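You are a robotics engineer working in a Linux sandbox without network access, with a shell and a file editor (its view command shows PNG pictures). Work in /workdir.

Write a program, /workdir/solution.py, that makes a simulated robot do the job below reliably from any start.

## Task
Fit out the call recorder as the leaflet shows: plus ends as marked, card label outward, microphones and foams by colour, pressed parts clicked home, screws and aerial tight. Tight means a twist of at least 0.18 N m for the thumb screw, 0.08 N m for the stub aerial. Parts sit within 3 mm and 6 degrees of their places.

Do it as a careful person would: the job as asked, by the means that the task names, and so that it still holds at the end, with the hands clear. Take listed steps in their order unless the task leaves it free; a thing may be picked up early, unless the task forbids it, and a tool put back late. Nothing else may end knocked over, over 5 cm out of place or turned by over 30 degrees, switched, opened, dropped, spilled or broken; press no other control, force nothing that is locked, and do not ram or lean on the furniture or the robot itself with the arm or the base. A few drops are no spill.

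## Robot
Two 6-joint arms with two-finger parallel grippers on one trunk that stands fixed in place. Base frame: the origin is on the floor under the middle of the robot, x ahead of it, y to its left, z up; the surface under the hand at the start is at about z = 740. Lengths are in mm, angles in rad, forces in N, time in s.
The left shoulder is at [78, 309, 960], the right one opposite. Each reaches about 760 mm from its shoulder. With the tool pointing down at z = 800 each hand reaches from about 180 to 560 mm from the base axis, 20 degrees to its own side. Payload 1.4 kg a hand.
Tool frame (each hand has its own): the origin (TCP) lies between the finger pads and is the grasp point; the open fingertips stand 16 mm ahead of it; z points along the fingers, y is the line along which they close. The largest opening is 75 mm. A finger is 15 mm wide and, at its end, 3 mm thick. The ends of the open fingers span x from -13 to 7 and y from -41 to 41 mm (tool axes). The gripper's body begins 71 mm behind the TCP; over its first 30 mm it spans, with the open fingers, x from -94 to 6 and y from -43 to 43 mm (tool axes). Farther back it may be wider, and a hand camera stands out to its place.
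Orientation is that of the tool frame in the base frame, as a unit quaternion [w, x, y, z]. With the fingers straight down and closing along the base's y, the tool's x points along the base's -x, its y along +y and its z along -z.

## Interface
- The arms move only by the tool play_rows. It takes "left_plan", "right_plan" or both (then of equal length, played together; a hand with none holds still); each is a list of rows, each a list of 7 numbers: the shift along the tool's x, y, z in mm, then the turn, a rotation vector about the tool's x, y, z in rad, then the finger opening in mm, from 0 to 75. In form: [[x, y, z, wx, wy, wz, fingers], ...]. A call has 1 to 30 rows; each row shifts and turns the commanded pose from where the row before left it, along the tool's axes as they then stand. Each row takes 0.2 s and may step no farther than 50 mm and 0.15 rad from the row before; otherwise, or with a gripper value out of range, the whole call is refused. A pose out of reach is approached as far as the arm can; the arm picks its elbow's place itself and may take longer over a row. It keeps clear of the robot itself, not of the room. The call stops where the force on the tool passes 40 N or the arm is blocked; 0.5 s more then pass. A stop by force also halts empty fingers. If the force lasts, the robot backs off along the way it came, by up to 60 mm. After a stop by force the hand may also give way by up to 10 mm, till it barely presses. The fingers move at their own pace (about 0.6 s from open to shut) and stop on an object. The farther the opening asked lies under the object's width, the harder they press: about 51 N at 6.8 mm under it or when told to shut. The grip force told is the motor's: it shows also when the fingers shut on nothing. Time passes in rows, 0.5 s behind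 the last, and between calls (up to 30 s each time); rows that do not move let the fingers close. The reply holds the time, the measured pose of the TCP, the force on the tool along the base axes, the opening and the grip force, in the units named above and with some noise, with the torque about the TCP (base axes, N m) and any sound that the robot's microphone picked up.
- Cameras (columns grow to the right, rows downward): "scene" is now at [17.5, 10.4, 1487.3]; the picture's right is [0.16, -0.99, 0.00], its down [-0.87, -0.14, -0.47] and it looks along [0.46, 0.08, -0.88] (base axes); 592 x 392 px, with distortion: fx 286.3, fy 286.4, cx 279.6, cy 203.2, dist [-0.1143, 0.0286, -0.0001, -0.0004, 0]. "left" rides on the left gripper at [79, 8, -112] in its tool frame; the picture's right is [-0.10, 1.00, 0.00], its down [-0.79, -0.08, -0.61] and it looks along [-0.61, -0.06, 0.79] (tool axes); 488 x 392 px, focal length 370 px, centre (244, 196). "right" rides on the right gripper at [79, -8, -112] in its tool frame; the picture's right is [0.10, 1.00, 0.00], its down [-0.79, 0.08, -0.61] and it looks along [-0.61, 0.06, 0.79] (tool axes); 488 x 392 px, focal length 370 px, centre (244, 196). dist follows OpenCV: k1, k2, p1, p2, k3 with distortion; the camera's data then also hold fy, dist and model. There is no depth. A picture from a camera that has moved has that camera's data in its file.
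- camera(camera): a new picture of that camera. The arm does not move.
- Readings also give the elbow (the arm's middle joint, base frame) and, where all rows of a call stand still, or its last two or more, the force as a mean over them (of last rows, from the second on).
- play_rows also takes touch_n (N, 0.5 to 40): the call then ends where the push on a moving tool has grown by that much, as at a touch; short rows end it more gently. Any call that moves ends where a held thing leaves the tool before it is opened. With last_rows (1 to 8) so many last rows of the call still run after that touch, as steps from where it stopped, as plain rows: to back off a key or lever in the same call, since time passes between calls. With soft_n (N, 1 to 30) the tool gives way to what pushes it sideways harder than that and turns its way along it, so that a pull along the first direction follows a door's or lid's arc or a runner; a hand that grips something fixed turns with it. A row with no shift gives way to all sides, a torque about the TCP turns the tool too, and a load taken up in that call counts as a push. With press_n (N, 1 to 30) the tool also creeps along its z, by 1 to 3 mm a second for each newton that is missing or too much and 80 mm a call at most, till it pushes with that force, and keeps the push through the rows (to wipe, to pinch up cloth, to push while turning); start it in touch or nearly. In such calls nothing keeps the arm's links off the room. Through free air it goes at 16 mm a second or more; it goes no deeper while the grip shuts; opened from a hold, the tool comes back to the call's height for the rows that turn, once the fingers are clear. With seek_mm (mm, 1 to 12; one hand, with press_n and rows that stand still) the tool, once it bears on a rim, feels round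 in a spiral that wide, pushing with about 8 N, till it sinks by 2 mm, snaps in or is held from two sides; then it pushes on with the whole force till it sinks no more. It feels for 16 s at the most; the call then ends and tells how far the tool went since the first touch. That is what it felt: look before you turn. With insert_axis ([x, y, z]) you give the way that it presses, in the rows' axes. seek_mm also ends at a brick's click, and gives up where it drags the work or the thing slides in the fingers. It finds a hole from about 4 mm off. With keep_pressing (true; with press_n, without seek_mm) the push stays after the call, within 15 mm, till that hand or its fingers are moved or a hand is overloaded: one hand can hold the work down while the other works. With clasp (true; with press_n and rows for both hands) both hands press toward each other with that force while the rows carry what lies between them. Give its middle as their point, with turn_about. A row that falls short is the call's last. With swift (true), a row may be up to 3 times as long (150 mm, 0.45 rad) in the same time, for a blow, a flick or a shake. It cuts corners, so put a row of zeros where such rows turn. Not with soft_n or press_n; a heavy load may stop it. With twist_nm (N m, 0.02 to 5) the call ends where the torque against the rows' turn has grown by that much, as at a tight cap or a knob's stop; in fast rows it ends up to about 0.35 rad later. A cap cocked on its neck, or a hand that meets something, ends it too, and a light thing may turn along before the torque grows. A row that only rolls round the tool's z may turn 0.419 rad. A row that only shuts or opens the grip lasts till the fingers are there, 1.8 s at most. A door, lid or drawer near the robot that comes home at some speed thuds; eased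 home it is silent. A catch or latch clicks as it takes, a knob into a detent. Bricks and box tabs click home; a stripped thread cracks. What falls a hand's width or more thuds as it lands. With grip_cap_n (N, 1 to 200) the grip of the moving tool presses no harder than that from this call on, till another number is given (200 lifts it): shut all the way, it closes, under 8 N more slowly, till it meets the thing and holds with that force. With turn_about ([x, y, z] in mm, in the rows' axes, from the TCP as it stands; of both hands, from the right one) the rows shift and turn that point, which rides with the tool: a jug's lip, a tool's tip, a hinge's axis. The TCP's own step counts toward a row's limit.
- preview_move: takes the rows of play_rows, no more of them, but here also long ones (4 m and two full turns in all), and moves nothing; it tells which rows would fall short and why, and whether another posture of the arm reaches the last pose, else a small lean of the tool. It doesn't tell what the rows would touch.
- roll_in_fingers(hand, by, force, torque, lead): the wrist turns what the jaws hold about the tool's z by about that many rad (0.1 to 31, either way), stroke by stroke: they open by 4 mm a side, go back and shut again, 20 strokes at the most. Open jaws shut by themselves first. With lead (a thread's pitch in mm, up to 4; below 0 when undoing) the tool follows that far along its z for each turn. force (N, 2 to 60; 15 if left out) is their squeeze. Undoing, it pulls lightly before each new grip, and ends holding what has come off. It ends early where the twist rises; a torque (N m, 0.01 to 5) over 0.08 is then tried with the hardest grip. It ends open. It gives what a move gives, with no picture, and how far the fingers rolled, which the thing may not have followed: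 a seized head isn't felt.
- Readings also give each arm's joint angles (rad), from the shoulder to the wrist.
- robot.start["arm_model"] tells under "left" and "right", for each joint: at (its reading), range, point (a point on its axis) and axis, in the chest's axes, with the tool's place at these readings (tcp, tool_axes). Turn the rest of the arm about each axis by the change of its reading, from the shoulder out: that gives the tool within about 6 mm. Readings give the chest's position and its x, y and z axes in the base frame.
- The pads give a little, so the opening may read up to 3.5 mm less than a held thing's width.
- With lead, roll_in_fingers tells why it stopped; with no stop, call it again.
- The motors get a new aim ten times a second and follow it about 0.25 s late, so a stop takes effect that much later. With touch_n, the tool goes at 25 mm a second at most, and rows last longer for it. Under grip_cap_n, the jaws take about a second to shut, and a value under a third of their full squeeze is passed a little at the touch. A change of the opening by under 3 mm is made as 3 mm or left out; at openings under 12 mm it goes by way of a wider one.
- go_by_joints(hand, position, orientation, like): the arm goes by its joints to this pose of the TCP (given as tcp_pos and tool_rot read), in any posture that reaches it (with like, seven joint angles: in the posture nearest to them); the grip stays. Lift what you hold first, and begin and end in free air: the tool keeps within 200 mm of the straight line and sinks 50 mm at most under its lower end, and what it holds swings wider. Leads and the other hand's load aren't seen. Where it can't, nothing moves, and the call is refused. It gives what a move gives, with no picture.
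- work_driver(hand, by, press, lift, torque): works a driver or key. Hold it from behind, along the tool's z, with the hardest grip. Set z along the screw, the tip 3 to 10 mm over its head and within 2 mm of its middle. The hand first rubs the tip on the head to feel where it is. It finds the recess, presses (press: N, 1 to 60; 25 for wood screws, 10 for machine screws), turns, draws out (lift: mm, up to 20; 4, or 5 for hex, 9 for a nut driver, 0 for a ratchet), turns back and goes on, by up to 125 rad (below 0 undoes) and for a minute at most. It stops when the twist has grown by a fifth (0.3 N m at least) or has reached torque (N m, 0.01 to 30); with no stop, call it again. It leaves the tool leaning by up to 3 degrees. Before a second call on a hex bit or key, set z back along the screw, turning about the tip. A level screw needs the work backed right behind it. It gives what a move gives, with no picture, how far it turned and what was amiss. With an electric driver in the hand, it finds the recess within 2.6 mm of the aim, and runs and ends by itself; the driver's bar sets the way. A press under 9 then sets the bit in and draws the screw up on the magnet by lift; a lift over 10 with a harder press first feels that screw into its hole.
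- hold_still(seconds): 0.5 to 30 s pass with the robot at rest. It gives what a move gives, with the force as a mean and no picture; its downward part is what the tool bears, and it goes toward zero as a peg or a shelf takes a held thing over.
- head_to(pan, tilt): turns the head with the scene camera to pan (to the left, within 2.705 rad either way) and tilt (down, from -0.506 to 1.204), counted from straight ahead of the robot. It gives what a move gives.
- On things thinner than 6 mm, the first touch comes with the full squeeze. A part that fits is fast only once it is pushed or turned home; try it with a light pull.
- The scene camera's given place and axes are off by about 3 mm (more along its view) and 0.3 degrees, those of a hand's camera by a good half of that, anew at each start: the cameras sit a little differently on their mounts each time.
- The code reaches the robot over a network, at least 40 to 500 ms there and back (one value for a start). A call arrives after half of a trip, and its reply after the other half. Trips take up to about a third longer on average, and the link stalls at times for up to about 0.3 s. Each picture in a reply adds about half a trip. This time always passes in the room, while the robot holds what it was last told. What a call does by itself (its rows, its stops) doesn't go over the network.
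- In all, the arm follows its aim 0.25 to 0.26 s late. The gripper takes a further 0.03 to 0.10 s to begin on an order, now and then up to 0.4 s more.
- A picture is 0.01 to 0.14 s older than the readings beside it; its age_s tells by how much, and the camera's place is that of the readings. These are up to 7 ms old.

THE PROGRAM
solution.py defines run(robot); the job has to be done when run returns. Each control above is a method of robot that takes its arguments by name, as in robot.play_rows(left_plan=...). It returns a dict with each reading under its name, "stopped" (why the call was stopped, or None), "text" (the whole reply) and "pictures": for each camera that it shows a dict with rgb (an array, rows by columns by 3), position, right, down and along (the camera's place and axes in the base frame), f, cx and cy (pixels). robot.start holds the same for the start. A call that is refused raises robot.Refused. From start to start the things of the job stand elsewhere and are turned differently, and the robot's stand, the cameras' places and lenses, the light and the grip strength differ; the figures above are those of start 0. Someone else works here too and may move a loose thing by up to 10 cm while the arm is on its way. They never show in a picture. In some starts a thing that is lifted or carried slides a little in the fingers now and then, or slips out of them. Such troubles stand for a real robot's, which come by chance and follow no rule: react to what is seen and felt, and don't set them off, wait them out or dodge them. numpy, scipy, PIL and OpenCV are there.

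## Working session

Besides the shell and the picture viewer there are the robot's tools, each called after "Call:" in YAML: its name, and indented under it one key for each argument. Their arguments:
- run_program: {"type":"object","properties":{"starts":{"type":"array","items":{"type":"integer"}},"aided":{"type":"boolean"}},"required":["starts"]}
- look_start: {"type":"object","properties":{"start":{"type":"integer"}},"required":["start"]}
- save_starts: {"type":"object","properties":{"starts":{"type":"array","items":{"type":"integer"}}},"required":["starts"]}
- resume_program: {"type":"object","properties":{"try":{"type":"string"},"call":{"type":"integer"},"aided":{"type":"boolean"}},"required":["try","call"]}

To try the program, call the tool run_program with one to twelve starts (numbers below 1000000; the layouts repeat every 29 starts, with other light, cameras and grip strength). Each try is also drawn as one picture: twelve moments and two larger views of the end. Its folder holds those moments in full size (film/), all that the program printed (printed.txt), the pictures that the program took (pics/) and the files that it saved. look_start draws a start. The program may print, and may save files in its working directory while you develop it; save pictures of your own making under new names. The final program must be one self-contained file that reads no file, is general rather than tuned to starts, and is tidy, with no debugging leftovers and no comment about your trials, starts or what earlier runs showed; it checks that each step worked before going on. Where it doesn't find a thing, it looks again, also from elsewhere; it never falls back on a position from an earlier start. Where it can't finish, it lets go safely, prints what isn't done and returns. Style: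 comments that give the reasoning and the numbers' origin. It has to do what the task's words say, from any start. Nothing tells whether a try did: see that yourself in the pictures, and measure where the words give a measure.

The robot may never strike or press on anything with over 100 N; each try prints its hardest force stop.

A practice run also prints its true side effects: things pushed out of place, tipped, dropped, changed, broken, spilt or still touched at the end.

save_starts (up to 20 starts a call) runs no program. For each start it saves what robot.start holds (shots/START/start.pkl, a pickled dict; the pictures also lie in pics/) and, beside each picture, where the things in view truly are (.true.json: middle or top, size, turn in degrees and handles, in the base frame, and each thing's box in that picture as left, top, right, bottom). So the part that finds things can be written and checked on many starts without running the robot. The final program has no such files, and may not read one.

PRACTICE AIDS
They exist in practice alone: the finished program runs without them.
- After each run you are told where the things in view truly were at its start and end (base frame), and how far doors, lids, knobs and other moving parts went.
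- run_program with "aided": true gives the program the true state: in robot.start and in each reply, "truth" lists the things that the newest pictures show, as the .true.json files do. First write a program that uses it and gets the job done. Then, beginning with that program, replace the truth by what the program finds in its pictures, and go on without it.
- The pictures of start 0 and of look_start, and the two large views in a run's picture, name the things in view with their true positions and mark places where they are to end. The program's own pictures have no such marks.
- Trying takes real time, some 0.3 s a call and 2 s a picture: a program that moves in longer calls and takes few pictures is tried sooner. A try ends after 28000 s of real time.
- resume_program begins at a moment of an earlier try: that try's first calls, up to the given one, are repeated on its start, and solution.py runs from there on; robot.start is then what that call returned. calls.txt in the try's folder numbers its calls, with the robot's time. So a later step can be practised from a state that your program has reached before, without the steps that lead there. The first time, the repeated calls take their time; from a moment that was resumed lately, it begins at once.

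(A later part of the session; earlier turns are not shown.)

```bash
cd /workdir && cat dev/p8_job.py | head -520
```

```text
from p7_hands import *

# --------------------------------------------------------------------- job

class Place:
    """Where a part goes on its host. It first meets the host `entry` mm over that place,
    finds its way in from `capture` mm aside (along the host's x and y), and then rests `loose`
    mm over it till it is pushed (with `push` N at most) or turned (to `torque` N m)."""

    def __init__(self, name, parts, host, local, entry, capture, loose, push=0.0, clicks=False, torque=0.0):
        self.name, self.parts, self.host, self.local = name, parts, host, local
        self.entry, self.capture, self.loose = entry, capture * np.ones(2), loose
        self.push, self.clicks, self.torque = push, clicks, torque
        self.kind, self.part = parts[0].kind, None      # part: the one that is fitted here
        self.lead = self.kind.middle if self.kind is CELL else np.zeros(3)      # the point that is aimed
        self.searches = 0       # how often its part has been searched for in vain
        self.balks = 0          # how often no hand has had room at its part
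        self.misses = 0         # how often the held part has not gone in
        self.pushes = 0         # how often it has had the full push
        self.turned = 0.0       # how far it has been screwed in, in rad
        self.felt = False       # whether it has clicked, or stopped the turning hand

    @property
    def pose(self):
        return self.host.pose @ self.local

    def goals(self):
        """Both ends of the drier are alike."""
        flips = (0, np.pi) if self.kind is DRIER else (0,)
        return [self.pose @ about(self.kind.middle, np.r_[0, 0, 0, a, 0, 0]) for a in flips]

    def miss(self, part):
        """How far a part is from here sideways and upward, and by what angle."""
        way = part.centre - apply(self.pose, self.kind.middle)
        if self.kind.turns:
            return norm(way[:2]), way[2], norm(gap(self.pose, part.pose)[3:])
        return norm(way[:2]), way[2], min(np.arccos(np.clip(goal[:3, 2] @ part.pose[:3, 2], -1, 1)) for goal in self.goals())

    def holds(self, part):
        """Whether a part rests in the mouth of this place."""
        aside, high, angle = self.miss(part)
        if self.kind.big:
            return aside < 4 and high < self.loose + 2 and angle < 0.04
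        return aside < 6 + 10 * angle and -6 < high < self.loose + 5 and angle < 0.25


class Aim:
    """A held part on its way to a place, and how it is to be turned there."""

    def __init__(self, stance, part, place):
        self.arm, self.part, self.place = stance.arm, part, place
        self.spin = inv(place.pose) @ stance.tool @ part.local
        self.lead = apply(inv(self.spin), place.lead)       # the aimed point, on the part

    @property
    def tip(self):
        """The aimed point, on the tool."""
        return apply(self.part.local, self.lead)

    @property
    def over(self):
        """Where that point is, counted from where it is to end."""
        return apply(self.part.pose, self.lead) - apply(self.place.pose @ self.spin, self.lead)

    def tool(self, height, aside=(0, 0)):
        return shift(*aside, height) @ self.place.pose @ self.spin @ inv(self.part.local)

    def trim(self, height, aside, within, **options):
        """Sets the part at this height, to `within` mm sideways."""
        kind = self.part.kind
        yaw = 0.005 if kind.big else 0.02 if kind.turns or kind is CELL else 0.2
        self.arm.trim(self.tip, self.tool(height, aside), (within, 1.8, 0.012 if kind.big else 0.03, yaw), **options)

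    def poise(self, height, aside):
        """Sets the part so that a dip will bring it to the mouth at `aside`. Returns where it will truly come."""
        drift, entry = self.arm.arc(self.tip)[0][:2], self.place.entry
        self.trim(height, aside - drift * (height - entry), max(0.35 * self.place.capture.min(), 0.4), drift=drift)
        return self.over[:2] + drift * (self.over[2] - entry)

    def dip(self, height):
        self.arm.dip(self.tip, self.over[2] - height)

    def probe(self, height):
        """Whether the part gets down to this height. It goes in dips that press with some 5 N where they meet a rim."""
        lead, stalls = 5 / (STIFF[1] * self.arm.arc(self.tip)[1] ** 2), 0
        while self.over[2] > height and stalls < 2:
            before = self.over[2]
            self.dip(max(min(before, max(self.place.entry, before - 4.5)) - lead, height - 4.5))
            stalls += before - self.over[2] < 1.5
        return self.over[2] < height


class Job(Hands):
    """Fits out the recorder."""

    def __init__(self, robot):
        super().__init__(robot)
        w = self.world
        # In the leaflet's order. A push fit takes 25 N at most.
        self.places = [Place("cell", w.cells, w.case, shift(*xy, 22) @ turn(HALF * Y) @ shift(-CELL.middle), 18, 2, 8, 32, True)
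                       for xy in CRADLES]
        self.places += [Place("card", [w.card], w.case, shift(*SLOT, FLOOR), 11, (4, 0.8), 5, 32, True),
                        Place("drier", [w.drier], w.case, shift(*RING, FLOOR), 9, 1.2, 0, 8),
                        Place("lid", [w.lid], w.case, shift(0, BOSSES[0][1], RIM - 6), 6, 1.2, 0, 12)]
        self.places += [Place("thumb screw", w.screws, w.lid, shift(x, 0, 0), 23, 1.6, 5.7, torque=0.18) for x, _ in BOSSES]
        self.places += [Place("aerial", [w.aerial], w.case, shift(*STUD, DECK), 9, 1.4, 3, torque=0.08)]
        self.places += [Place(c + " microphone", [w.microphones[c]], w.case, shift(*xy, DECK - 12), 12, 1.8, 2, 32, True)
                        for c, xy in SOCKETS.items()]
        for colour, foam in w.foams.items():
            foam.perch = Place(colour + " foam", [foam], w.case, shift(*SOCKETS[colour], 69), 24, 2.2, 1.5, 32, True)
            self.places.append(foam.perch)

    # ---------------------------------------------------------- planning
    def puts(self, part, goals, keys):
        """Of the (arm, grip) in `keys`, those that can put a part at a goal, with their costs."""
        obstacles, out = self.planner.obstacles([part]), {}
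        for arm, grip in keys:
            costs = [s.cost for goal in goals for s in self.planner.stances(arm, part, goal, grip, obstacles, placing=True)]
            if costs:
                out[arm, grip] = min(costs)
        return out

    def direct(self, part, place, takes, choosy=True):
        """(cost, stance) of the best way to take a part and fit it in one go, or None.
        A screw's head is too short to be swivelled into line by the pads."""
        keys = [key for key, s in takes.items() if not choosy or (s.grip.fits and not (s.swivel and part.kind is SCREW))]
        puts = self.puts(part, place.goals(), keys)
        return min(((takes[key].cost + cost, takes[key]) for key, cost in puts.items()), key=lambda t: t[0], default=None)

    def stops(self, part, tilts, avoid=()):
        """Poses on the table, at these tilts, where a part may be laid down for a while; best first, with their costs."""
        world, kind = self.world, part.kind
        obstacles, reach = self.planner.obstacles([part], extra=avoid), min(kind.size, 60)
        step, yaws = (20, 12) if kind.big else (40, 8)
        spots = np.mgrid[280:580:step, -480:481:step, TABLE:TABLE + 1].reshape(3, -1).T
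        room = obstacles.distances(np.c_[spots + 12 * Z, np.full(len(spots), reach)], far=60, table=False)
        room = np.minimum(room, world.inside(spots) - reach - 40)       # round things may roll
        far = np.max([np.linalg.norm((spots - arm.foot[:3, 3])[:, :2], axis=1) for arm in world.arms], 0)
        cost = np.maximum(far - 480, 0) / 60 + 30 / np.maximum(room, 1)
        for k, tilt in itertools.product([k for k in np.argsort(cost) if room[k] > 12], tilts):
            lying = turn(tilt * Y) @ shift(-kind.middle)
            lying[2, 3] -= apply(lying, kind.mesh.points)[:, 2].min()
            for yaw in np.arange(yaws) * 2 * np.pi / yaws if tilt or kind.turns else [0]:
                pose = shift(spots[k]) @ turn(yaw * Z) @ lying
                balls = moved(pose, kind.balls)
                if not kind.big or min(obstacles.clearance(balls, table=False), world.inside(balls).min() - 15) > 12:
                    yield cost[k], pose

    def detour(self, part, takes, place=None, avoid=()):
        """(cost, stance, pose) of the best way to lay a part down elsewhere, or None.
        It costs 100 more if the part can't be taken from there straight to its place."""
        planner, obstacles = self.planner, self.planner.obstacles([part])
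        ends = self.puts(part, place.goals(), [(a, g) for a in self.world.arms for g in GRIPS[part.kind] if g.fits]) if place else {}
        starts, finals, options = sorted(takes, key=lambda key: takes[key].cost), sorted(ends, key=ends.get), []
        tilts = {part.kind.tilts[0], min(part.kind.tilts, key=lambda tilt: abs(np.cos(tilt) - part.pose[2, 2]))}
        for cost, pose in itertools.islice(self.stops(part, tilts, avoid), 1000 if part.kind.big else 300):
            puts = ((takes[a, g], s) for a, g in starts[:20] for s in planner.stances(a, part, pose, g, obstacles, placing=True))
            for take, put in itertools.islice(puts, 1):
                onward = (s.cost + ends[a, g] for a, g in finals for s in planner.stances(a, part, pose, g, obstacles)[:1])
                options.append((cost + take.cost + put.cost + min(itertools.islice(onward, 4), default=100 * bool(place)), take, pose))
            if sum(o[0] < 100 for o in options) > (40 if part.kind.big else 12) or len(options) > (400 if part.kind.big else 80):
                break
        return min((o for o in options if norm(gap(part.pose, o[2]) * (1, 1, 1, 80, 80, 0)) > 30 or o[0] < 100),
                   key=lambda o: o[0], default=None)

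    def relay(self, part, detour):
        """Carries out a detour; with none, drags the part."""
        if detour is None:
            return self.drag(part)
        _, stance, pose = detour
        log("relay", part.name, stance.arm.name, round(_, 1), pose[:3, 3], pose[:3, 2])
        self.lift(part, stance)
        self.set_down(stance.arm, pose)

    def put_aside(self, arm):
        """Lays down whatever a hand holds: as it rests, or else aslant, so that it tips over the last bit."""
        body = self.world.held(arm)
        for tilt in body.kind.tilts + ([-0.15, 0.15] if body.kind.big else [1.2, 1.9, 0.8, 2.3, 0.4, 2.7]):
            for _, pose in itertools.islice(self.stops(body, [tilt]), 300):
                if self.placing(arm, [pose]):
                    return self.set_down(arm, pose)
        raise Trouble(f"there is nowhere to put the {body.name}")

    def unblock(self, part):
        """Lays another loose part elsewhere, if only that is in the hand's way. Returns whether it has."""
        for other in self.world.known([part, self.world.card]):
            if not (other.kind.big or other.fitted) and norm(other.centre - part.centre) < 200 and self.planner.takes(part, [other]):
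                detour = self.detour(other, self.planner.takes(other), avoid=[drum(200, (TABLE, TABLE + 60), part.centre[:2])])
                if detour:
                    self.relay(other, detour)
                    return True
        return False

    def fetch(self, parts, place):
        """Takes one of these parts in a grip that will fit it, or brings one nearer to that."""
        takes = {p: self.planner.takes(p) for p in parts}
        if not any(takes.values()):
            if self.unblock(parts[0]):
                return
            place.balks += 1        # by turns, it is tried with less room and dragged
            takes = {p: self.planner.takes(p, strict=not place.balks % 2) for p in parts}
        plans = [(*plan, p) for p in parts for plan in [self.direct(p, place, takes[p])] if plan]
        if not plans:
            part = max(parts, key=lambda p: len(takes[p]))
            if part is self.world.card:
                return self.place_case()
            detour = self.detour(part, takes[part], place)
            makeshift = (detour is None or detour[0] > 100) and self.direct(part, place, takes[part], choosy=False)
            if not makeshift:
                return self.relay(part, detour)
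            plans = [(*makeshift, part)]
        cost, stance, part = min(plans, key=lambda plan: plan[0])
        log("=====", place.name, part.name, stance.arm.name, round(cost, 1), stance.tool[:3, 2], truth_line(part))
        place.misses, place.pushes, place.turned, place.felt = 0, 0, 0.0, False
        self.lift(part, stance)

    # ------------------------------------------------------------ the case
    def awkwardness(self, pose):
        """What speaks against working on the case at this pose: each place has to be
        in reach of an upright hand, best of the one on whose side its part lies."""
        world, cost = self.world, 0.0
        feet = np.array([arm.foot[:2, 3] for arm in world.arms])
        for place in self.places:
            if place.part is None:
                local = place.local if place.host is world.case else self.places[6].local @ place.local
                far = np.linalg.norm(apply(pose @ local, place.lead)[:2] - feet, axis=1)
                near = np.linalg.norm(np.mean([p.centre[:2] for p in place.parts], 0) - feet, axis=1).argmin()
                limit = 470 if place.torque else 490
                cost += max(far.min() - limit, 0) / 3 + np.clip(far[near] - limit, 0, 60) / 150
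        return cost

    def card_cost(self, pose, takes):
        """The card can't be laid down, so with the case at this pose one of its `takes` has to fit it."""
        goal, trunk = pose @ self.places[4].local, Obstacles(TRUNK)
        return min((0.4 * (take.cost + put.cost) - 2 for (arm, grip), take in takes.items() for put in
                    self.planner.stances(arm, self.world.card, goal, grip, trunk, placing=True)), default=20 * bool(takes))

    def place_case(self):
        """One step toward having the case within reach. Returns whether it is there."""
        world, planner, case = self.world, self.planner, self.world.case
        small = [b for b in world.known() if not b.kind.big and not b.rides(case) and b.parent is None]
        large = planner.obstacles([case] + small + [b for b in world.known() if b.rides(case)])
        corners = np.array([(x, y, 0) for x in (-115, 115) for y in (-81, 81)])
        rim = np.array([(*(a + (b - a) * t)[:2], 8, 3) for a, b in zip(corners[[0, 1, 3, 2]], corners[[1, 3, 2, 0]])
                        for t in np.arange(0, 1, 0.1)])

        def outlook(pose):
            own = Obstacles([slab((-115, 115), (-81, 81), (0, 60))])
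            blocking = [b for b in small if own.clearance(moved(inv(pose) @ b.pose, b.kind.balls), table=False) < 22]
            return self.awkwardness(pose), large.clearance(moved(pose, rim), far=70, table=False), blocking

        options = []
        for x, y, yaw in np.mgrid[310:480:20, -200:201:25, 0:6.28:np.pi / 12].reshape(3, -1).T:
< truncated lines 254-272 >
....cost)
                    if best is None or total < best[0]:
                        best = total, take, pose, blocking
        if staying < (best[0] - 1.5 if best else 8):
            return True
        if best is None:
            self.drag(case)
            return False
        _, take, pose, blocking = best
        log("case to", pose[:2, 3], yaw_of(pose), take.arm.name, take.grip.width, take.tool[:3, 2], [b.name for b in blocking])
        if blocking:
            avoid = [(pose @ shift(0, 0, 25), np.array([125, 91, 25]), False)]
            self.relay(blocking[0], self.detour(blocking[0], planner.takes(blocking[0]), avoid=avoid))
        else:
            self.lift(case, take)
            self.set_down(take.arm, pose)
        return False

    # ------------------------------------------------------------- fitting
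    def line_up(self, aim):
        """Brings the held part over its place, and looks at both."""
        world, arm, part, place = self.world, aim.arm, aim.part, aim.place
        hosts = [world.case] + [place.host] * (place.host is not world.case)
        # The lid comes down a little away from the deck, whose top is 12 mm over the rim.
        # The card is looked at beside its slot, which looks like its edge.
        clear, away = {LID: (12, 3), CARD: (place.entry + 3, 16)}.get(part.kind, (place.entry, 0))
        shy = -away * world.case.pose[:2, 1]
        self.park(world.other(arm))
        self.travel(arm, arm.solve(aim.tool(clear + 30, shy), 0.03))
        self.look(arm, *hosts, part)
        if not (self.gripping(arm, part) and world.case.sure):
            raise Trouble(f"the {part.name} or the case is not where it was")
        shy *= part is world.lid
        self.glide(arm, aim.tool(clear + 14, shy), 8, 0)
        self.glide(arm, aim.tool(clear + 6, shy), 3)
        self.look(arm, *hosts, *[part] * (part is not world.card), slid=1.5)
        log("in hand", gap(inv(self.grips[arm].pose), part.local), errs(world, [*hosts, part]))

    def feel(self, aim, depth):
        """Hops till the held part sinks `depth` mm into the mouth of its place. The pictures leave some doubt of
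        where that is: each hop goes for the likeliest spot, and one that fails makes those round it unlikely."""
        world, arm, part, place = self.world, aim.arm, aim.part, aim.place
        point, height = apply(part.pose, aim.lead), place.entry + (3 if part is world.lid else 4.5)
        A = (part.motion(point) - place.host.motion(point))[:2]
        doubt, spots = 2 * A @ world.belief.cov @ A.T + np.eye(2), square(41) * 6
        chance = np.exp(-0.5 * (spots @ np.linalg.inv(doubt) * spots).sum(1)) + 0.01
        mouth = place.host.pose[:2, :2] / place.capture
        near = np.linalg.norm((spots[:, None] - spots) @ mouth, axis=-1) < 1
        rest = np.inf       # the height at which the last hop ended
        for _ in range(2 if part.kind.soft else 12):
            if part is world.lid and rest > place.entry + 2:
                # It is over the deck, or has come to rest on it.
                aim.dip(17)
                shy = -3 * world.case.pose[:2, 1]
                aim.trim(17, shy, 1.2, tries=4)
                self.glide(arm, aim.tool(8.5, shy), 3)
            aside = aim.poise(height, spots[(near @ chance * (1 - 0.002 * (spots ** 2).sum(1))).argmax()])
            if part.kind.soft:
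                # A foam that meets the rim slides in the light grip, which only a picture tells.
                aim.dip(place.entry - 2)
                self.glide(arm, aim.tool(place.entry - 10, aside), 2)
                self.look(arm, part, slid=2, guesses=[shift(0, 0, place.entry - aim.over[2]) @ part.pose])
            sunk = aim.over[2] < place.entry - depth if part.kind.soft else aim.probe(place.entry - depth)
            log("hop", aside @ place.host.pose[:2, :2], "->", aim.over @ place.host.pose[:3, :3], arm.reply[arm.name + "_force"], np.sqrt(np.diag(doubt)))
            if sunk:
                return (aside + aim.over[:2]) / 2
            chance[np.linalg.norm((spots - aside) @ mouth, axis=1) < 1] *= 0.15
            rest = aim.over[2]
            if part is not world.lid:
                height = np.clip(rest + 4, height, place.entry + 9)
            aim.dip(height)
        place.misses += 2 * part.kind.soft      # it has slid as far as the fingers allow
        raise Trouble(f"the {part.name} did not find its way in")

    def thread(self, aim):
        """Starts the card in its slot, which is only 0.6 mm longer and 1 mm wider than it. It goes in aslant, its low
        corner 4 mm short of one end; then it is drawn to that end, sunk, and set upright. Returns where the slot is."""
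        arm, card, place = aim.arm, aim.part, aim.place
        lean, side = abs(aim.spin[0, 2]), np.sign(aim.spin[0, 2])
        way, aim.lead = side * place.pose[:3, 0], 12 * side * X
        aim.spin = shift(8 * side * X) @ aim.spin @ shift(-aim.lead)
        # A touch on the slot's wall tells how far the card stands out of the fingers.
        aim.poise(place.entry + 8, 3.4 * place.pose[:2, 1])
        aim.probe(place.entry - 7)
        log("touch", aim.over @ place.pose[:3, :3], arm.reply[arm.name + "_force"])
        if abs(aim.over[2] - place.entry) < 6:
            card.local = inv(arm.pose) @ shift(0, 0, place.entry - aim.over[2]) @ card.pose
        aim.dip(place.entry + 4.5)
        self.feel(aim, 8.5 * lean)
        arm.load_at = aim.tip
        for pull in (2, 2.6, 3.2):      # more would turn it in the fingers
            arm.load = pull * way
            arm.unload()
            log("pulled", aim.over @ place.pose[:3, :3], arm.reply[arm.name + "_force"])
            if aim.probe(place.entry - 5):
                break
            log("drawn", aim.over @ place.pose[:3, :3], arm.reply[arm.name + "_force"])
        aim.spin, arm.load = np.eye(4), way - 3 * Z
        self.glide(arm, aim.tool(aim.over[2], aim.over[:2]), 2, 1)
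        aim.lead, arm.load = place.lead, 0.5 * way
        log("upright", aim.over @ place.pose[:3, :3], arm.reply[arm.name + "_force"])
        return aim.over[:2]

    def study(self, place):
        """The hand that holds the card sees it on edge, which doesn't show how it leans in its own plane.
        So a free hand looks at its face: in the other one, or in the slot, where it may be wedged on a corner."""
        world, card, wedges = self.world, self.world.card, []
        holder = card.parent if card.parent in world.arms else None
        if holder:
            self.travel(holder, holder.solve(shift(380, 220 * holder.side, 900) @ DOWN))
        else:
            for lean in both(0.3, 0.55, 0.8, 1.05, 1.3):
                side, sin, cos = np.sign(lean), abs(np.sin(lean)), np.cos(lean)
                corner = shift(side * (12 - 24 * sin ** 2), 0, 12 - 24 * sin * cos)
                wedges.append(place.pose @ corner @ turn(lean * Y) @ shift(-12 * side * X))
        view = self.face(card.centre, [a for a in world.arms if a is not holder], 300 if holder else 240, card.pose[:3, 1])
        if view:
            world.sight(view, world.case)
            world.belief.loosen(card.slot, (2, 0, 3, 0, 0.15, 0))
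            card.sure = bool(world.sight(view, card, 0.5, guesses=wedges) or holder)
            log("study", card.sure, gap(place.pose if not holder else holder.pose @ inv(self.grips[holder].pose), card.pose), card.pose[:3, 2], errs(world, [card, world.case]), truth_line(card), view)

    def seat(self, arm, place):
        """Lowers the held part into the mouth of its place. Returns the stance."""
        part = self.world.held(arm)
        # At 0.14 rad, the card's low corner sinks 3 mm before the other one meets the rim.
        choices = [[place.pose @ turn(a * Y) for a in both(lean)] for lean in (0.14, 0.09)] if part.kind is CARD else [place.goals()]
        stance = next(filter(None, (self.placing(arm, goals) for goals in choices)), None)
        place.misses += 1
        if stance is None:
            place.misses += 3
            raise Trouble(f"the {part.name} lies badly in the hand")
        aim = Aim(stance, part, place)
        self.line_up(aim)
        aside = self.thread(aim) if part.kind is CARD else self.feel(aim, min(4.5, (place.entry - place.loose) / 2))
        self.glide(arm, aim.tool(place.loose - 4, aside), 3)
        log("glided", aim.over, arm.reply[arm.name + "_force"])
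        if aim.over[2] > place.loose + 2.5 and "snap" not in arm.heard:
            self.press(arm, aim.tip, 6)
        if (aim.over[2] > place.loose + 3.5 or norm(aim.over[:2]) > 9) and "snap" not in arm.heard:
            raise Trouble(f"the {part.name} did not go down into its place")
        return stance

    def press(self, arm, tip, most):
        """Pushes straight down at `tip`, harder and harder, till there is a click."""
        start, arm.load = arm.pose, np.zeros(3)
        for force in np.linspace(0, most, 1 + int(np.ceil(most / 6)))[1:]:
            q = arm.solve(shift(0, 0, (arm.pose - start)[2, 3]) @ start, 0.02)
            q = arm.q.copy() if q is None else q
            arm.bear(tip, q, force + np.array([-4, -2, -1, 0, 0]))
            log("bear", force, (arm.pose - start)[:3, 3], arm.reply[arm.name + "_force"], arm.reply["stopped"], self.peek(arm))
            if arm.reply["stopped"] or "snap" in arm.heard:
                break
        arm.bear(tip, arm.q.copy(), force * np.array([0.6, 0.3, 0, 0]))

    def peek(self, arm):  # DEV
        pass  # DEV

    def press_home(self, arm, place, tip=None):
        self.press(arm, apply(self.world.held(arm).local, place.lead) if tip is None else tip, place.push)
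        place.pushes += 1
        place.felt |= "snap" in arm.heard

    def tamp(self, part, place):
        """Pushes a foam down with the fingertips on its top; in a grip it would pinch the microphone."""
        grip, obstacles = Grip(shift(0, 0, part.kind.length) @ DOWN @ shift(-FINGERTIP), 0), self.planner.obstacles([part])
        stance = min((s for arm in self.world.arms for s in self.planner.stances(arm, part, part.pose, grip, obstacles)),
                     key=lambda s: s.cost, default=None)
        if stance is None:
            raise Trouble(f"the hand can't stand over the {part.name}")
        self.hover(stance, part)
        stance = self.follow_up(part, stance)
        arm, arm.grip, arm.heard = stance.arm, 8, ""
        self.glide(arm, stance.raised(7), 6)
        arm.trim(FINGERTIP, stance.raised(7), (1.2, 3, 0.03, 0.2), 5)
        self.glide(arm, stance.tool, 4, 0)
        self.press_home(arm, place, FINGERTIP)
        part.put(place.pose, (1, 1, 3, 0.03, 0.03, 0), place.host)
        self.draw_back(arm, part)

    def sweep(self, arm, part, pose, grip):
        """The longest run of stances, 15 degrees apart, through which a hand can turn clockwise."""
        stances = sorted(self.planner.stances(arm, part, pose, grip, self.planner.obstacles([part])),
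                         key=lambda s: -arm.solve(s.tool)[5])
        breaks = [k + 1 for k, (a, b) in enumerate(zip(stances, stances[1:])) if norm(gap(a.tool, b.tool)[3:]) > 0.3]
        return max(np.split(np.array(stances, object), breaks), key=len)

    def tighten(self, part, place):
        """Turns a screw or the aerial, stroke by stroke, till it is tight. Both have a pitch of 1 mm."""
        def due():
            return shift(0, 0, max(place.loose - place.turned / (2 * np.pi), 0)) @ place.pose

        part.put(due(), (0.7, 0.7, 1.5, 0.02, 0.02, 0), place.host)
        run = max((self.sweep(arm, part, part.pose, grip) for arm in self.world.arms
                   for grip in GRIPS[part.kind] if grip.pose[2, 2] < -0.99), key=len)
        if len(run) < 4:
            raise Trouble(f"there is no room to turn the {part.name}")
        arm, grip, opening = run[0].arm, run[0].grip, min(s.opening for s in run)
        first, axis = inv(part.pose) @ run[0].tool, inv(grip.pose)[:3, 3]
        self.approach(part, run[0])
        if not place.holds(part):
            raise Trouble(f"the {part.name} is not in its thread")
        # A stroke has to fit into one call. The pads slip at some 0.013 N m for each newton
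        # of grip; they are set to slip at about twice the twist asked, which spares the thread.
        span, squeeze, stiff = min((len(run) - 1) * np.pi / 12, 3.9), 10 + 90 * place.torque, 0
        log("strokes of", span, arm.name, opening, truth_line(part))
        for stroke in range(int(2 * np.pi * (place.loose + 2) / span) + 8):
            path = [arm.solve(due() @ first @ about(axis, np.r_[0, 0, 0, 0, 0, a]), 0.02) for a in np.arange(0, span, 0.132)]
            path = [q for q in path if q is not None][:9 if stiff else None]       # slipping pads creep off the head
            self.go(arm, [q for q in path[::-1] if q[5] > arm.q[5]] or path[:1], 1)
            arm.trim(GRASP, arm.frames(path[0])[-1], (1.2, 2, 0.03, 0.1), 4)
            self.shut(part, run[0], squeeze)
            arm.load, arm.load_at = -3 * Z, GRASP       # a light push starts the thread
            arm.follow(path, 0)
            stop, twist = arm.reply["stopped"] or "", abs(arm.reply[arm.name + "_torque"][2])
            place.turned += abs(path[0][5] - arm.q[5])
            astray = norm((apply(arm.pose, axis) - place.pose[:3, 3])[:2])
            log(" stroke", stroke, round(twist, 2), round(place.turned, 1), gap(arm.frames(path[-1])[-1], arm.pose), arm.reply[arm.name + "_force"], arm.width, stop)
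            self.relax(arm)
            arm.set_grip(opening, grip_cap_n=200)
            if astray > 15 or (stop and "left the tool" not in stop):
                raise Trouble(stop or f"the {part.name} does not turn true")
            # The joints' friction adds up to 0.08 N m to the reading. So the twist has to be felt
            # twice, and more often if it comes before the thread can have run down.
            if twist > place.torque + 0.08:
                stiff += 1
            elif stop or twist > 0.11:
                squeeze *= 1.15     # the pads slip too soon
            if stiff >= (2 if place.turned > 5 * place.loose else 4):
                place.felt = True
                break
        part.put(due(), (0.7, 0.7, 1.5, 0.02, 0.02, 0), place.host)
        self.draw_back(arm, part)

    def fit(self, arm, place):
        """Sets the held part into its place, and presses it home if the hand stands upright."""
        part, arm.heard = self.world.held(arm), ""
        stance = self.seat(arm, place)
        if place.push and not part.kind.soft and arm.pose[2, 2] < -0.95:
            self.press_home(arm, place)
        place.felt |= "snap" in arm.heard
        self.let_go(arm, stance.opening, place.host)

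    def finish(self, part, place):
        """Brings home a part that rests in the mouth of its place."""
        if place.torque:
            return self.tighten(part, place)
        if part.kind.soft:
            return self.tamp(part, place)
```

```bash
cd /workdir && sed -n 248,275p dev/p8_job.py; echo ......; sed -n 520,620p dev/p8_job.py
```

```text
            own = Obstacles([slab((-115, 115), (-81, 81), (0, 60))])
            blocking = [b for b in small if own.clearance(moved(inv(pose) @ b.pose, b.kind.balls), table=False) < 22]
            return self.awkwardness(pose), large.clearance(moved(pose, rim), far=70, table=False), blocking

        options = []
        for x, y, yaw in np.mgrid[310:480:20, -200:201:25, 0:6.28:np.pi / 12].reshape(3, -1).T:
            pose = shift(x, y, TABLE) @ turn(yaw * Z)
            if world.inside(apply(pose, corners)).min() > 25 and self.awkwardness(pose) < 5:
                cost, room, blocking = outlook(pose)
                if room > 14:
                    options.append((cost + 20 / room + 1.2 * len(blocking) + 1, len(options), pose, blocking))
        cards = planner.takes(world.card) if world.card.known and not world.card.fitted else {}
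        staying = self.awkwardness(case.pose) + self.card_cost(case.pose, cards)
        log("case: staying", staying, "best", [round(o[0], 1) for o in sorted(options)[:3]])
        if not options or staying < min(options)[0] + 1:
            return True
        takes, best = planner.takes(case), None
        for cost, _, pose, blocking in sorted(options)[:200]:
            if best and cost > best[0] - 1.5:
                break
            cost += self.card_cost(pose, cards)
            obstacles = planner.obstacles([case] + blocking)
            for (arm, grip), take in sorted(takes.items(), key=lambda t: t[1].cost)[:12]:
                for put in planner.stances(arm, case, pose, grip, obstacles, placing=True)[:1]:
                    total = cost + 0.4 * (take.cost + put.cost)
                    if best is None or total < best[0]:
                        best = total, take, pose, blocking
        if staying < (best[0] - 1.5 if best else 8):
......
            return self.tamp(part, place)
        upright = [s for s in self.planner.takes(part).values() if s.tool[2, 2] < -0.95 and s.grip.fits]
        if not upright:
            raise Trouble(f"the hand can't stand over the {part.name}")
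        stance = self.approach(part, min(upright, key=lambda s: s.cost + 30 * s.tool[2, 2]))
        self.take(part, stance)
        self.press_home(stance.arm, place)
        self.let_go(stance.arm, stance.opening, place.host)

    def check(self, part, place):
        """Counts a part as fitted if it has clicked, or is tight and looks so. Where only the pictures can tell, they must have
        shown it within narrower bounds; a part that should have clicked must also have had the full push twice."""
        if part is self.world.card and not place.felt:
            self.study(place)
        aside, high, angle = place.miss(part)
        if place.felt:
            home = place.clicks or (aside < 6 and -6 < high < 3 and angle < 0.2)
        else:
            home = (part.sure and aside < 3 and -4 < high < 2.5 and angle < (0.025 if part.kind.big else 0.11)
                    and not place.torque and place.pushes >= 2 * place.clicks)
        log("check", part.name, home, place.felt, place.pushes, part.sure, np.array([aside, high, angle]), truth_line(part), truth_line(self.world.case))
        place.felt &= home
        if home:
            part.put(part.pose if part.kind.big else place.pose, np.repeat([0.3, 0.002], 3), place.host)
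            part.sure = part.fitted = True
            place.part = part

    def advance(self, place):
        """One step toward having a part fitted at this place. Returns whether it is."""
        world = self.world
        self.locate()
        arm = next((a for a in world.arms if world.held(a)), None)
        parts = [p for p in place.parts if p.known and not p.fitted]
        if not (parts and world.case.known):
            place.searches += 1
            for body in [world.case, *place.parts]:
                body.unseen |= place.searches < 3       # it may have been overlooked
            raise Trouble(f"no {place.name} or no case is to be seen")
        part = world.held(arm) if arm else next((p for p in parts if place.holds(p)), None)
        if arm and (part not in parts or (place.misses > 2 and part is not world.card)):
            self.put_aside(arm)         # a new grip may do better, but a card can't be taken off the table
        elif arm:
            if part is world.card and place.misses:
                self.study(place)
            self.fit(arm, place)
            self.check(part, place)
        elif part:
            self.finish(part, place)
            self.check(part, place)
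        elif self.awkwardness(world.case.pose) < 8 or self.place_case():
            self.fetch(parts, place)
        return place.part is not None

    def persist(self, step, tries):
        """Repeats a step till it tells that it is done."""
        troubled = False
        for _ in range(tries):
            try:
                if troubled:
                    self.recover()
                troubled = False
                if step():
                    return True
            except (Trouble, self.robot.Refused) as trouble:
                print("Trying again:", trouble)
                troubled = True
        return False

    def tidy(self):
        """Empties both hands and takes them out of the way."""
        self.recover()
        for arm in self.world.arms:
            if self.world.held(arm):
                self.put_aside(arm)
            self.park(arm)
        return True

    def work(self):
        self.survey()
        self.persist(lambda: self.locate() or self.place_case(), 12)
        # Each step builds on those before it, so the work ends at one that can't be done.
        for place in self.places:
            if not self.persist(lambda: self.advance(place), 24):
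                break
        self.persist(self.tidy, 4)
        undone = [place.name for place in self.places if place.part is None]
        print("Not fitted: " + ", ".join(undone) if undone else "The recorder is fitted out.")
```

```bash
cd /workdir && cat dev/p7_hands.py
```

```text
from p6_plan import *

# ---------------------------------------------------------------- handling
GRASP = np.array([0, 0, 12.0])      # the point between the pads that is aimed


class Trouble(Exception):
    """A step did not come off; the robot looks again and tries anew."""


class Hands:
    """Looking for things, taking them and putting them down."""

    def __init__(self, robot):
        self.robot = robot
        self.world = World(robot)
        self.planner = Planner(self.world)
        self.glances = []       # (point, direction) of the looks taken so far
        self.trying = None      # (body, tool's pose) while a hand goes for something
        self.grips = {}         # the grip in which each arm last took something
        for arm in self.world.arms:
            arm.resync()

    # ------------------------------------------------------------ moving
    def park(self, arm):
        """Out to the side, where the head's camera sees past the arm; a full hand stays over the table."""
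        place = (330, 480 * arm.side, 900) if self.world.held(arm) else (130, 560 * arm.side, 1010)
        q = angles(inv(arm.stand) @ shift(place) @ turn(arm.side * np.arctan2(abs(place[1]) - 300, place[0] - 60) * Z) @ DOWN)
        if np.abs(arm.q - q)[:3].max() > 0.1:
            self.travel(arm, q, rest=0)

    def go(self, arm, path, rest=2):
        if path is None:
            raise Trouble("there is no way for the arm")
        if not arm.follow(path, rest):
            raise Trouble(arm.reply["stopped"])

    def travel(self, arm, goal, rest=2):
        """Goes through free air. One arm works at a time."""
        if goal is None:
            raise Trouble("it is out of reach")
        self.go(arm, next(filter(None, (self.planner.route(arm, goal, room) for room in (25, 10, 3))), None), rest)
        if rest > 1 and np.abs(arm.q - goal).max() > 0.05:
            log("astray", arm.q - goal)
            if not self.world.held(arm):
                arm.resync()
            self.go(arm, [goal], rest)

    def glide(self, arm, T, step=10.0, rest=2):
        self.go(arm, arm.line(T, step), rest)

    def hover(self, stance, body):
        """Brings the open hand over a stance and makes sure that the body is still there."""
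        arm, self.trying = stance.arm, (body, stance.tool)
        self.park(self.world.other(arm))
        arm.resync()
        arm.grip = 75
        self.travel(arm, arm.solve(stance.raised(HOVER), 0.03))
        self.look(arm, body)
        if not body.sure:
            raise Trouble(f"the {body.name} is not where it was")

    def rise(self, arm, height=HOVER):
        """Draws the hand straight up, as far as the arm can, and away from the trunk."""
        stance = Stance(arm, None, arm.pose, 0, 0)
        stance.up += X * (8 - Obstacles(TRUNK).clearance(moved(arm.pose, PALM), far=8, table=False)) / 20
        self.go(arm, arm.line(stance.raised(height), 7) or arm.line(stance.raised(height / 2), 7)
                or [arm.q - (0, height / 450, 0, 0, 0, 0)], 0)

    def recover(self):
        """After any trouble: notes what has failed or fallen, and raises the hands clear."""
        self.planner.failed += [self.trying] if self.trying else []
        self.trying = None
        for arm in self.world.arms:
            arm.take(self.robot.hold_still(seconds=0.5))
            body = self.world.held(arm)
            if body and not self.gripping(arm, body):
                self.world.lose(body)
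                body = None
            arm.load, arm.bias = Z * (body.kind.weight if body else 0), np.zeros(6)
            if not body and arm.grip < arm.width:
                arm.set_grip(min(arm.width + 10, 75), grip_cap_n=200)
            if arm.pose[2, 3] < TABLE + 130:
                self.rise(arm)

    # ----------------------------------------------------------- looking
    def survey(self):
        """Searches the whole table with the head's camera for the things that are missing."""
        world = self.world
        for arm in world.arms:
            self.park(arm)
        self.robot.head_to(pan=0.0, tilt=HEAD_TILT)
        view = world.look(world.head)
        for body in world.known([world.leaflet]):
            if body.kind.big:
                world.sight(view, body, enough=0.4)
        world.search(view, [b for b in world.things if not b.known and b.kind.big])
        if all(b.known and not b.sure for b in (world.board, world.block)):
            world.tell_planks(view)
        world.search(view, [b for b in world.things if not (b.known or b.kind.big or b is world.card)])
        log("survey", view)
        if world.card.unseen is None and world.board.known:
            # The card is too small for this camera, but its holder is at one end of the board.
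            clues = Clues(view, world.items(), 1)
            maps, near = clues.maps(CARD), np.c_[square(5) * 3, np.zeros(25)]
            world.board.local = max((world.board.pose @ turn(a * Z) for a in FLIPS), key=lambda T: clues.weigh(
                CARD, maps, T, apply(T @ HOLDER, CARD.middle) + near)[0].max())
            world.card.put(world.board.pose @ HOLDER, np.r_[1, 1, 0.5, 0.02, 0.02, 0.02], world.board)
        for body in world.things:
            if body.unseen is None:
                body.unseen = np.ones(len(world.spots), bool)

    def face(self, point, arms, distance, along=np.zeros(3)):
        """Takes a picture of a point with one of these arms: from a new side
        each time, and steeply or else `along` a line. Returns the view, or None."""
        world, options = self.world, []
        for arm in arms:
            ray = arm.mount[:3, :3] @ unit((0, -0.18, 1))       # the fingers hide the picture's lower half
            radial = turn(np.arctan2(*(point - arm.foot[:3, 3])[1::-1]) * Z)
            obstacles = self.planner.obstacles(arm=arm if world.held(world.other(arm)) else None)
            for tilt, spin in itertools.product((-0.35, 0, 0.3, 0.6), both(0, 0.9, 1.7)):
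                R = radial @ turn(-tilt * Y) @ turn(spin * Z) @ DOWN
                way = apply(R, ray)
                q = arm.solve(shift(point - apply(R, arm.mount[:3, 3]) - distance * way) @ R, 0.15)
                if q is not None and obstacles.clearance(arm.balls(q, self.planner.riders(arm)), far=50) > distance / 8.5:
                    stale = sum(max(0.7 - norm(way - w), 0) for p, w in self.glances if norm(p - point) < 60)
                    cost = 2 * way[2] + 2 * stale - 8 * abs(way @ along) + 0.15 * norm(q - arm.q)
                    options.append((cost, len(options), arm, q, way))
        if not options:
            return None
        _, _, arm, q, way = min(options)
        self.glances.append((point, way))
        if not world.held(world.other(arm)):
            self.park(world.other(arm))
        if not world.held(arm):
            arm.grip = 75
        self.travel(arm, q)
        return world.look(arm)

    def inspect(self, point):
        """Measures and searches all round a point; with the hand that holds something, if one does."""
        world = self.world
        view = self.face(point, [a for a in world.arms if world.held(a)] or world.arms, 340)
        if view:
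            world.review(view)
            log("inspect", view.carrier.name, point, "doubt:", [b.name for b in world.things if not b.sure], view)

    def locate(self):
        """Makes sure of all things: first where each is thought to be, then where
        it was last, then by the head's camera, and at last all over the table."""
        world, looks, surveys = self.world, {}, 0
        for _ in range(80):
            doubtful = [b for b in world.things if not b.sure and b is not world.leaflet]
            body = next((b for b in doubtful if b.known), None) or next((b for b in doubtful if b.unseen.any()), None)
            if body is None:
                return
            looks[body] = looks.get(body, 0) + 1
            if body.known and looks[body] % 4 == 0:
                world.lose(body)
            elif body.known or (looks[body] == 1 and norm(body.centre) > 100):
                self.inspect(np.r_[body.centre[:2], np.clip(body.centre[2], TABLE, TABLE + 50)])
            elif surveys < 2:
                surveys += 1
                self.survey()
            elif body.kind.big:
                body.unseen[:] = False      # a hand's camera is too near to find it
            else:
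                left = np.flatnonzero(body.unseen)
                k = left[np.linalg.norm(world.spots[left] - body.centre, axis=1).argmin()]
                body.unseen[k] = False
                self.inspect(world.spots[k])

    def look(self, arm, *bodies, slid=4.0, guesses=()):
        """Takes a picture, and measures the large things and `bodies` in it. A body that
        should show well and doesn't is in doubt. Returns which of them were found."""
        world = self.world
        view = world.look(arm)
        shares, found = world.shares(view), {}
        for body in world.known([world.leaflet]):
            if body in bodies:
                found[body] = world.sight(view, body, slid if shares[body] > 0.1 and not body.fitted else 0, guesses=guesses)
                body.sure &= bool(found[body] or body.fitted or body.parent is arm or shares[body] < 0.3)
            elif body.kind.big and shares[body] > 0.05:
                world.sight(view, body, enough=0.45)
        log("look", arm.name, [(b.name, round(found.get(b, -1), 2), round(shares.get(b, -1), 2)) for b in bodies], view)
        return [bool(found.get(b)) for b in bodies]

    # ------------------------------------------------------------ taking
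    def follow_up(self, body, stance):
        """The stance like this one, now that the body's pose is known better."""
        swivels = (0, -0.25, 0.25, -0.5, 0.5) if stance.swivel else (0,)
        stances = self.planner.stances(stance.arm, body, body.pose, stance.grip, self.planner.obstacles([body]),
                                       swivels=swivels, strict=False)
        if not stances:
            raise Trouble("there is no room for the hand")
        return min(stances, key=lambda s: s.cost + 4 * norm(gap(s.tool, stance.tool)[3:]))

    def approach(self, body, stance):
        """Brings the open fingers round a body, looking twice on the way."""
        arm = stance.arm
        self.hover(stance, body)
        stance = self.follow_up(body, stance)
        arm.grip = stance.opening
        if norm(gap(arm.pose, stance.raised(HOVER)) * (1, 1, 1, 60, 60, 60)) > 12:
            self.travel(arm, arm.solve(stance.raised(HOVER), 0.03), rest=1)
        # The hand trails its command by up to 7 mm, so it is trimmed before it has less room than that.
        hand, obstacles = hand_balls(stance.opening), self.planner.obstacles()
        top = max([h + 7 for h in (14, 21, 28, 35) if obstacles.clearance(moved(stance.raised(h), hand), table=False) < 7] + [14])
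        self.glide(arm, stance.raised(max(top, 25)))
        self.look(arm, body)
        body.sure = True
        stance = self.follow_up(body, stance)
        if top < 25:
            arm.trim(GRASP, stance.raised(25), (3.5, 6, 0.06, 0.06), 3)
        for height in np.linspace(top, 0, 1 + int(np.ceil(top / 15))):
            if height < max(top, 25):
                self.glide(arm, stance.raised(max(height, 1)), 4)
            miss = arm.trim(GRASP, stance.raised(height), (1.8, 3, 0.04, 0.04) if height else (1.5, 1.5, 0.04, 0.04))
            # Once the fingers are down on both sides, the pads will make up for a miss across them.
            off = gap(stance.tool @ shift(GRASP), arm.pose @ shift(GRASP))
            if miss > 2.5 and (height or norm(off[:3] / (4, 7, 3.5)) > 1 or norm(off[3:]) > 0.12):
                log("at grip", height, gap(stance.tool, arm.pose))
                raise Trouble(f"the fingers did not get round the {body.name}")
        log("at grip", top, gap(stance.tool, arm.pose))
        return stance

    def gripping(self, arm, body):
        """Whether the hand still holds a body. The light grip on a foam doesn't show in the motor's force."""
        if body.kind.soft:
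            return "left the tool" not in arm.heard or self.look(arm, body)[0]
        return arm.reply[arm.name + "_grip_force"] > 5 and arm.width > 0.4

    def shut(self, body, stance, force=200):
        """Grips a body, and checks its width; the pads give by up to 3.5 mm."""
        arm, width = stance.arm, stance.grip.width
        if body.kind.soft:
            self.pinch(arm, width)
        else:
            arm.set_grip(0, grip_cap_n=force)
        arm.heard = ""
        log("shut", arm.width, arm.reply[arm.name + "_grip_force"])
        if not (self.gripping(arm, body) and -5 < arm.width - width < 2.5):
            body.sure = False
            raise Trouble(f"the fingers shut to {arm.width:.1f} mm on the {body.name}")

    def pinch(self, arm, width):
        """Dents a foam by about 1.7 mm, which carries it; at 3 mm its bore no longer takes the microphone.
        The fingers overshoot by up to 1.5 mm and make no small steps, so they are set anew till it is right."""
        order = width - 1
        for _ in range(12):
            for opening in (order + 4.5, order, order):
                arm.grip = opening
                arm.play([arm.aim] * 2)
            miss = arm.width - width + 1.7
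            log(" pinch", order, arm.width)
            if abs(miss) < 0.5:
                break
            order -= 0.5 * miss

    def take(self, body, stance):
        """Shuts the fingers that stand round a body."""
        arm = stance.arm
        self.shut(body, stance)
        local = inv(arm.pose) @ body.pose
        if not body.kind.big:
            # The pads have turned and centred it between them.
            due = inv(stance.grip.pose)
            axis = due[:3, 2] if abs(due[1, 2]) > 0.9 else local[:3, 2] * (1, 0, 1)
            pivot = apply(stance.grip.pose, (-1, 0, 9)) * Z
            local = frame(due[:3, 0], axis, apply(local, pivot) * (1, 0, 1)) @ shift(-pivot)
        body.put(arm.pose @ local, (1.2, 0.5, 1, 0.01, 0.025, 0.015), arm)
        self.grips[arm], self.trying = stance.grip, None

    def lift(self, body, stance):
        """Takes a body up from where it rests. The pads set flat things straight; at round ones it looks."""
        stance = self.approach(body, stance)
        arm, rest = stance.arm, body.pose
        lay = inv(arm.pose) @ rest
        self.take(body, stance)
        arm.load, arm.load_at = Z * body.kind.weight, apply(body.local, body.kind.middle)
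        self.glide(arm, stance.raised(HOVER), 6)
        log("lifted", gap(stance.raised(HOVER), arm.pose))
        if not body.kind.turns:
            # A short thing may be jammed askew as it lay, and a foam may have stayed behind.
            self.look(arm, body, guesses=[arm.pose @ lay] + [rest] * body.kind.soft)
            log("in hand", gap(inv(stance.grip.pose), body.local), errs(self.world, [body]))
            if norm(body.centre - apply(rest, body.kind.middle)) < HOVER / 3:
                body.put(body.pose, (3, 3, 3, 0.1, 0.1, 0))
                body.sure = False
                raise Trouble(f"the {body.name} did not come along")

    def placing(self, arm, goals):
        """The best stance to put the held body at one of the goals, as it now lies in the hand."""
        body = self.world.held(arm)
        grip, obstacles = Grip(inv(body.local), self.grips[arm].width), self.planner.obstacles([body])
        stances = [s for goal in goals for s in self.planner.stances(arm, body, goal, grip, obstacles, True, strict=False)]
        return min(stances, key=lambda s: s.cost, default=None)

    def relax(self, arm):
        """Takes the lead for a load or a push off the joints, so that the hand doesn't jump when it opens."""
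        arm.load = np.zeros(3)
        arm.step([], np.zeros(0))

    def let_go(self, arm, opening, parent=None):
        """Opens, draws back and looks how the body has come to rest."""
        body = self.world.held(arm)
        self.relax(arm)
        pose = body.pose
        arm.set_grip(opening)
        body.put(pose, np.zeros(6), parent)
        self.world.belief.loosen(body.slot, self.world.freedom(body) * 2 + (0, 0, 1.5, 0.01, 0.01, 0))
        self.draw_back(arm, body)

    def draw_back(self, arm, body):
        self.trying = None
        self.rise(arm)
        arm.grip = 75
        arm.play([arm.aim] * 3)
        body.sure = self.look(arm, *[b for b in (body.parent, body) if b])[-1]

    def set_down(self, arm, goal):
        """Puts the held body on the table."""
        body, stance = self.world.held(arm), self.placing(arm, [goal])
        if stance is None:
            raise Trouble(f"the {body.name} can't be put there")
        there = stance.tool @ body.local
        self.travel(arm, arm.solve(stance.raised(HOVER), 0.03))
        self.look(arm, body)
        stance.tool = there @ inv(body.local)
        self.glide(arm, stance.raised(10), 8, 1)
        self.glide(arm, stance.raised(-1), 3)
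        log("down", gap(stance.tool, arm.pose), arm.reply[arm.name + "_force"])
        high = apply(body.pose, body.kind.mesh.points)[:, 2].min() - apply(there, body.kind.mesh.points)[:, 2].min()
        if high > 1:
            arm.dip(apply(body.local, body.kind.middle), high + 1)
        self.let_go(arm, stance.opening)

    def drag(self, body):
        """Draws a body that no grip can take over the table, with the shut fingertips."""
        plan = self.planner.rake(body)
        if plan:
            self.hover(plan[0], body)
            plan = self.planner.rake(body)
        if plan is None:
            raise Trouble(f"the {body.name} is out of reach")
        stance, way = plan
        arm, before = stance.arm, body.centre
        log("drag", body.name, arm.name, stance.cost, way, stance.tool[:3, 2], stance.tool[:3, 0], apply(stance.tool, FINGERTIP) - before, truth_line(body))
        self.park(self.world.other(arm))
        arm.grip = 0
        self.travel(arm, arm.solve(stance.raised(HOVER)))
        self.glide(arm, stance.raised(8), 8)
        arm.trim(FINGERTIP, stance.raised(8), (2, 3, 0.05, 0.05), 4)
        self.glide(arm, stance.tool, 4, 0)
        # The soft wrist needs a lead both for the push and for the pull, which is about half of push and weight.
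        push = min(2 + 2 * body.kind.weight, 8)
        path, arm.load_at = arm.line(shift(way) @ stance.tool, 4), FINGERTIP
        for arm.load, part in ((-Z * push / 2, [arm.q]), (-Z * push, [arm.q]), (unit(way) * (push + body.kind.weight) / 2 - Z * push, path)):
            self.go(arm, part, 1)
            log(" dragging", apply(arm.pose, FINGERTIP) - before, arm.reply[arm.name + "_force"])
        self.relax(arm)
        body.put(shift(way * 0.7) @ body.pose, self.world.freedom(body) * norm(way) / 4)
        self.draw_back(arm, body)
        log("dragged", body.sure, body.centre - before, truth_line(body))
        body.sure = False       # it may have rolled on, or stayed behind
```

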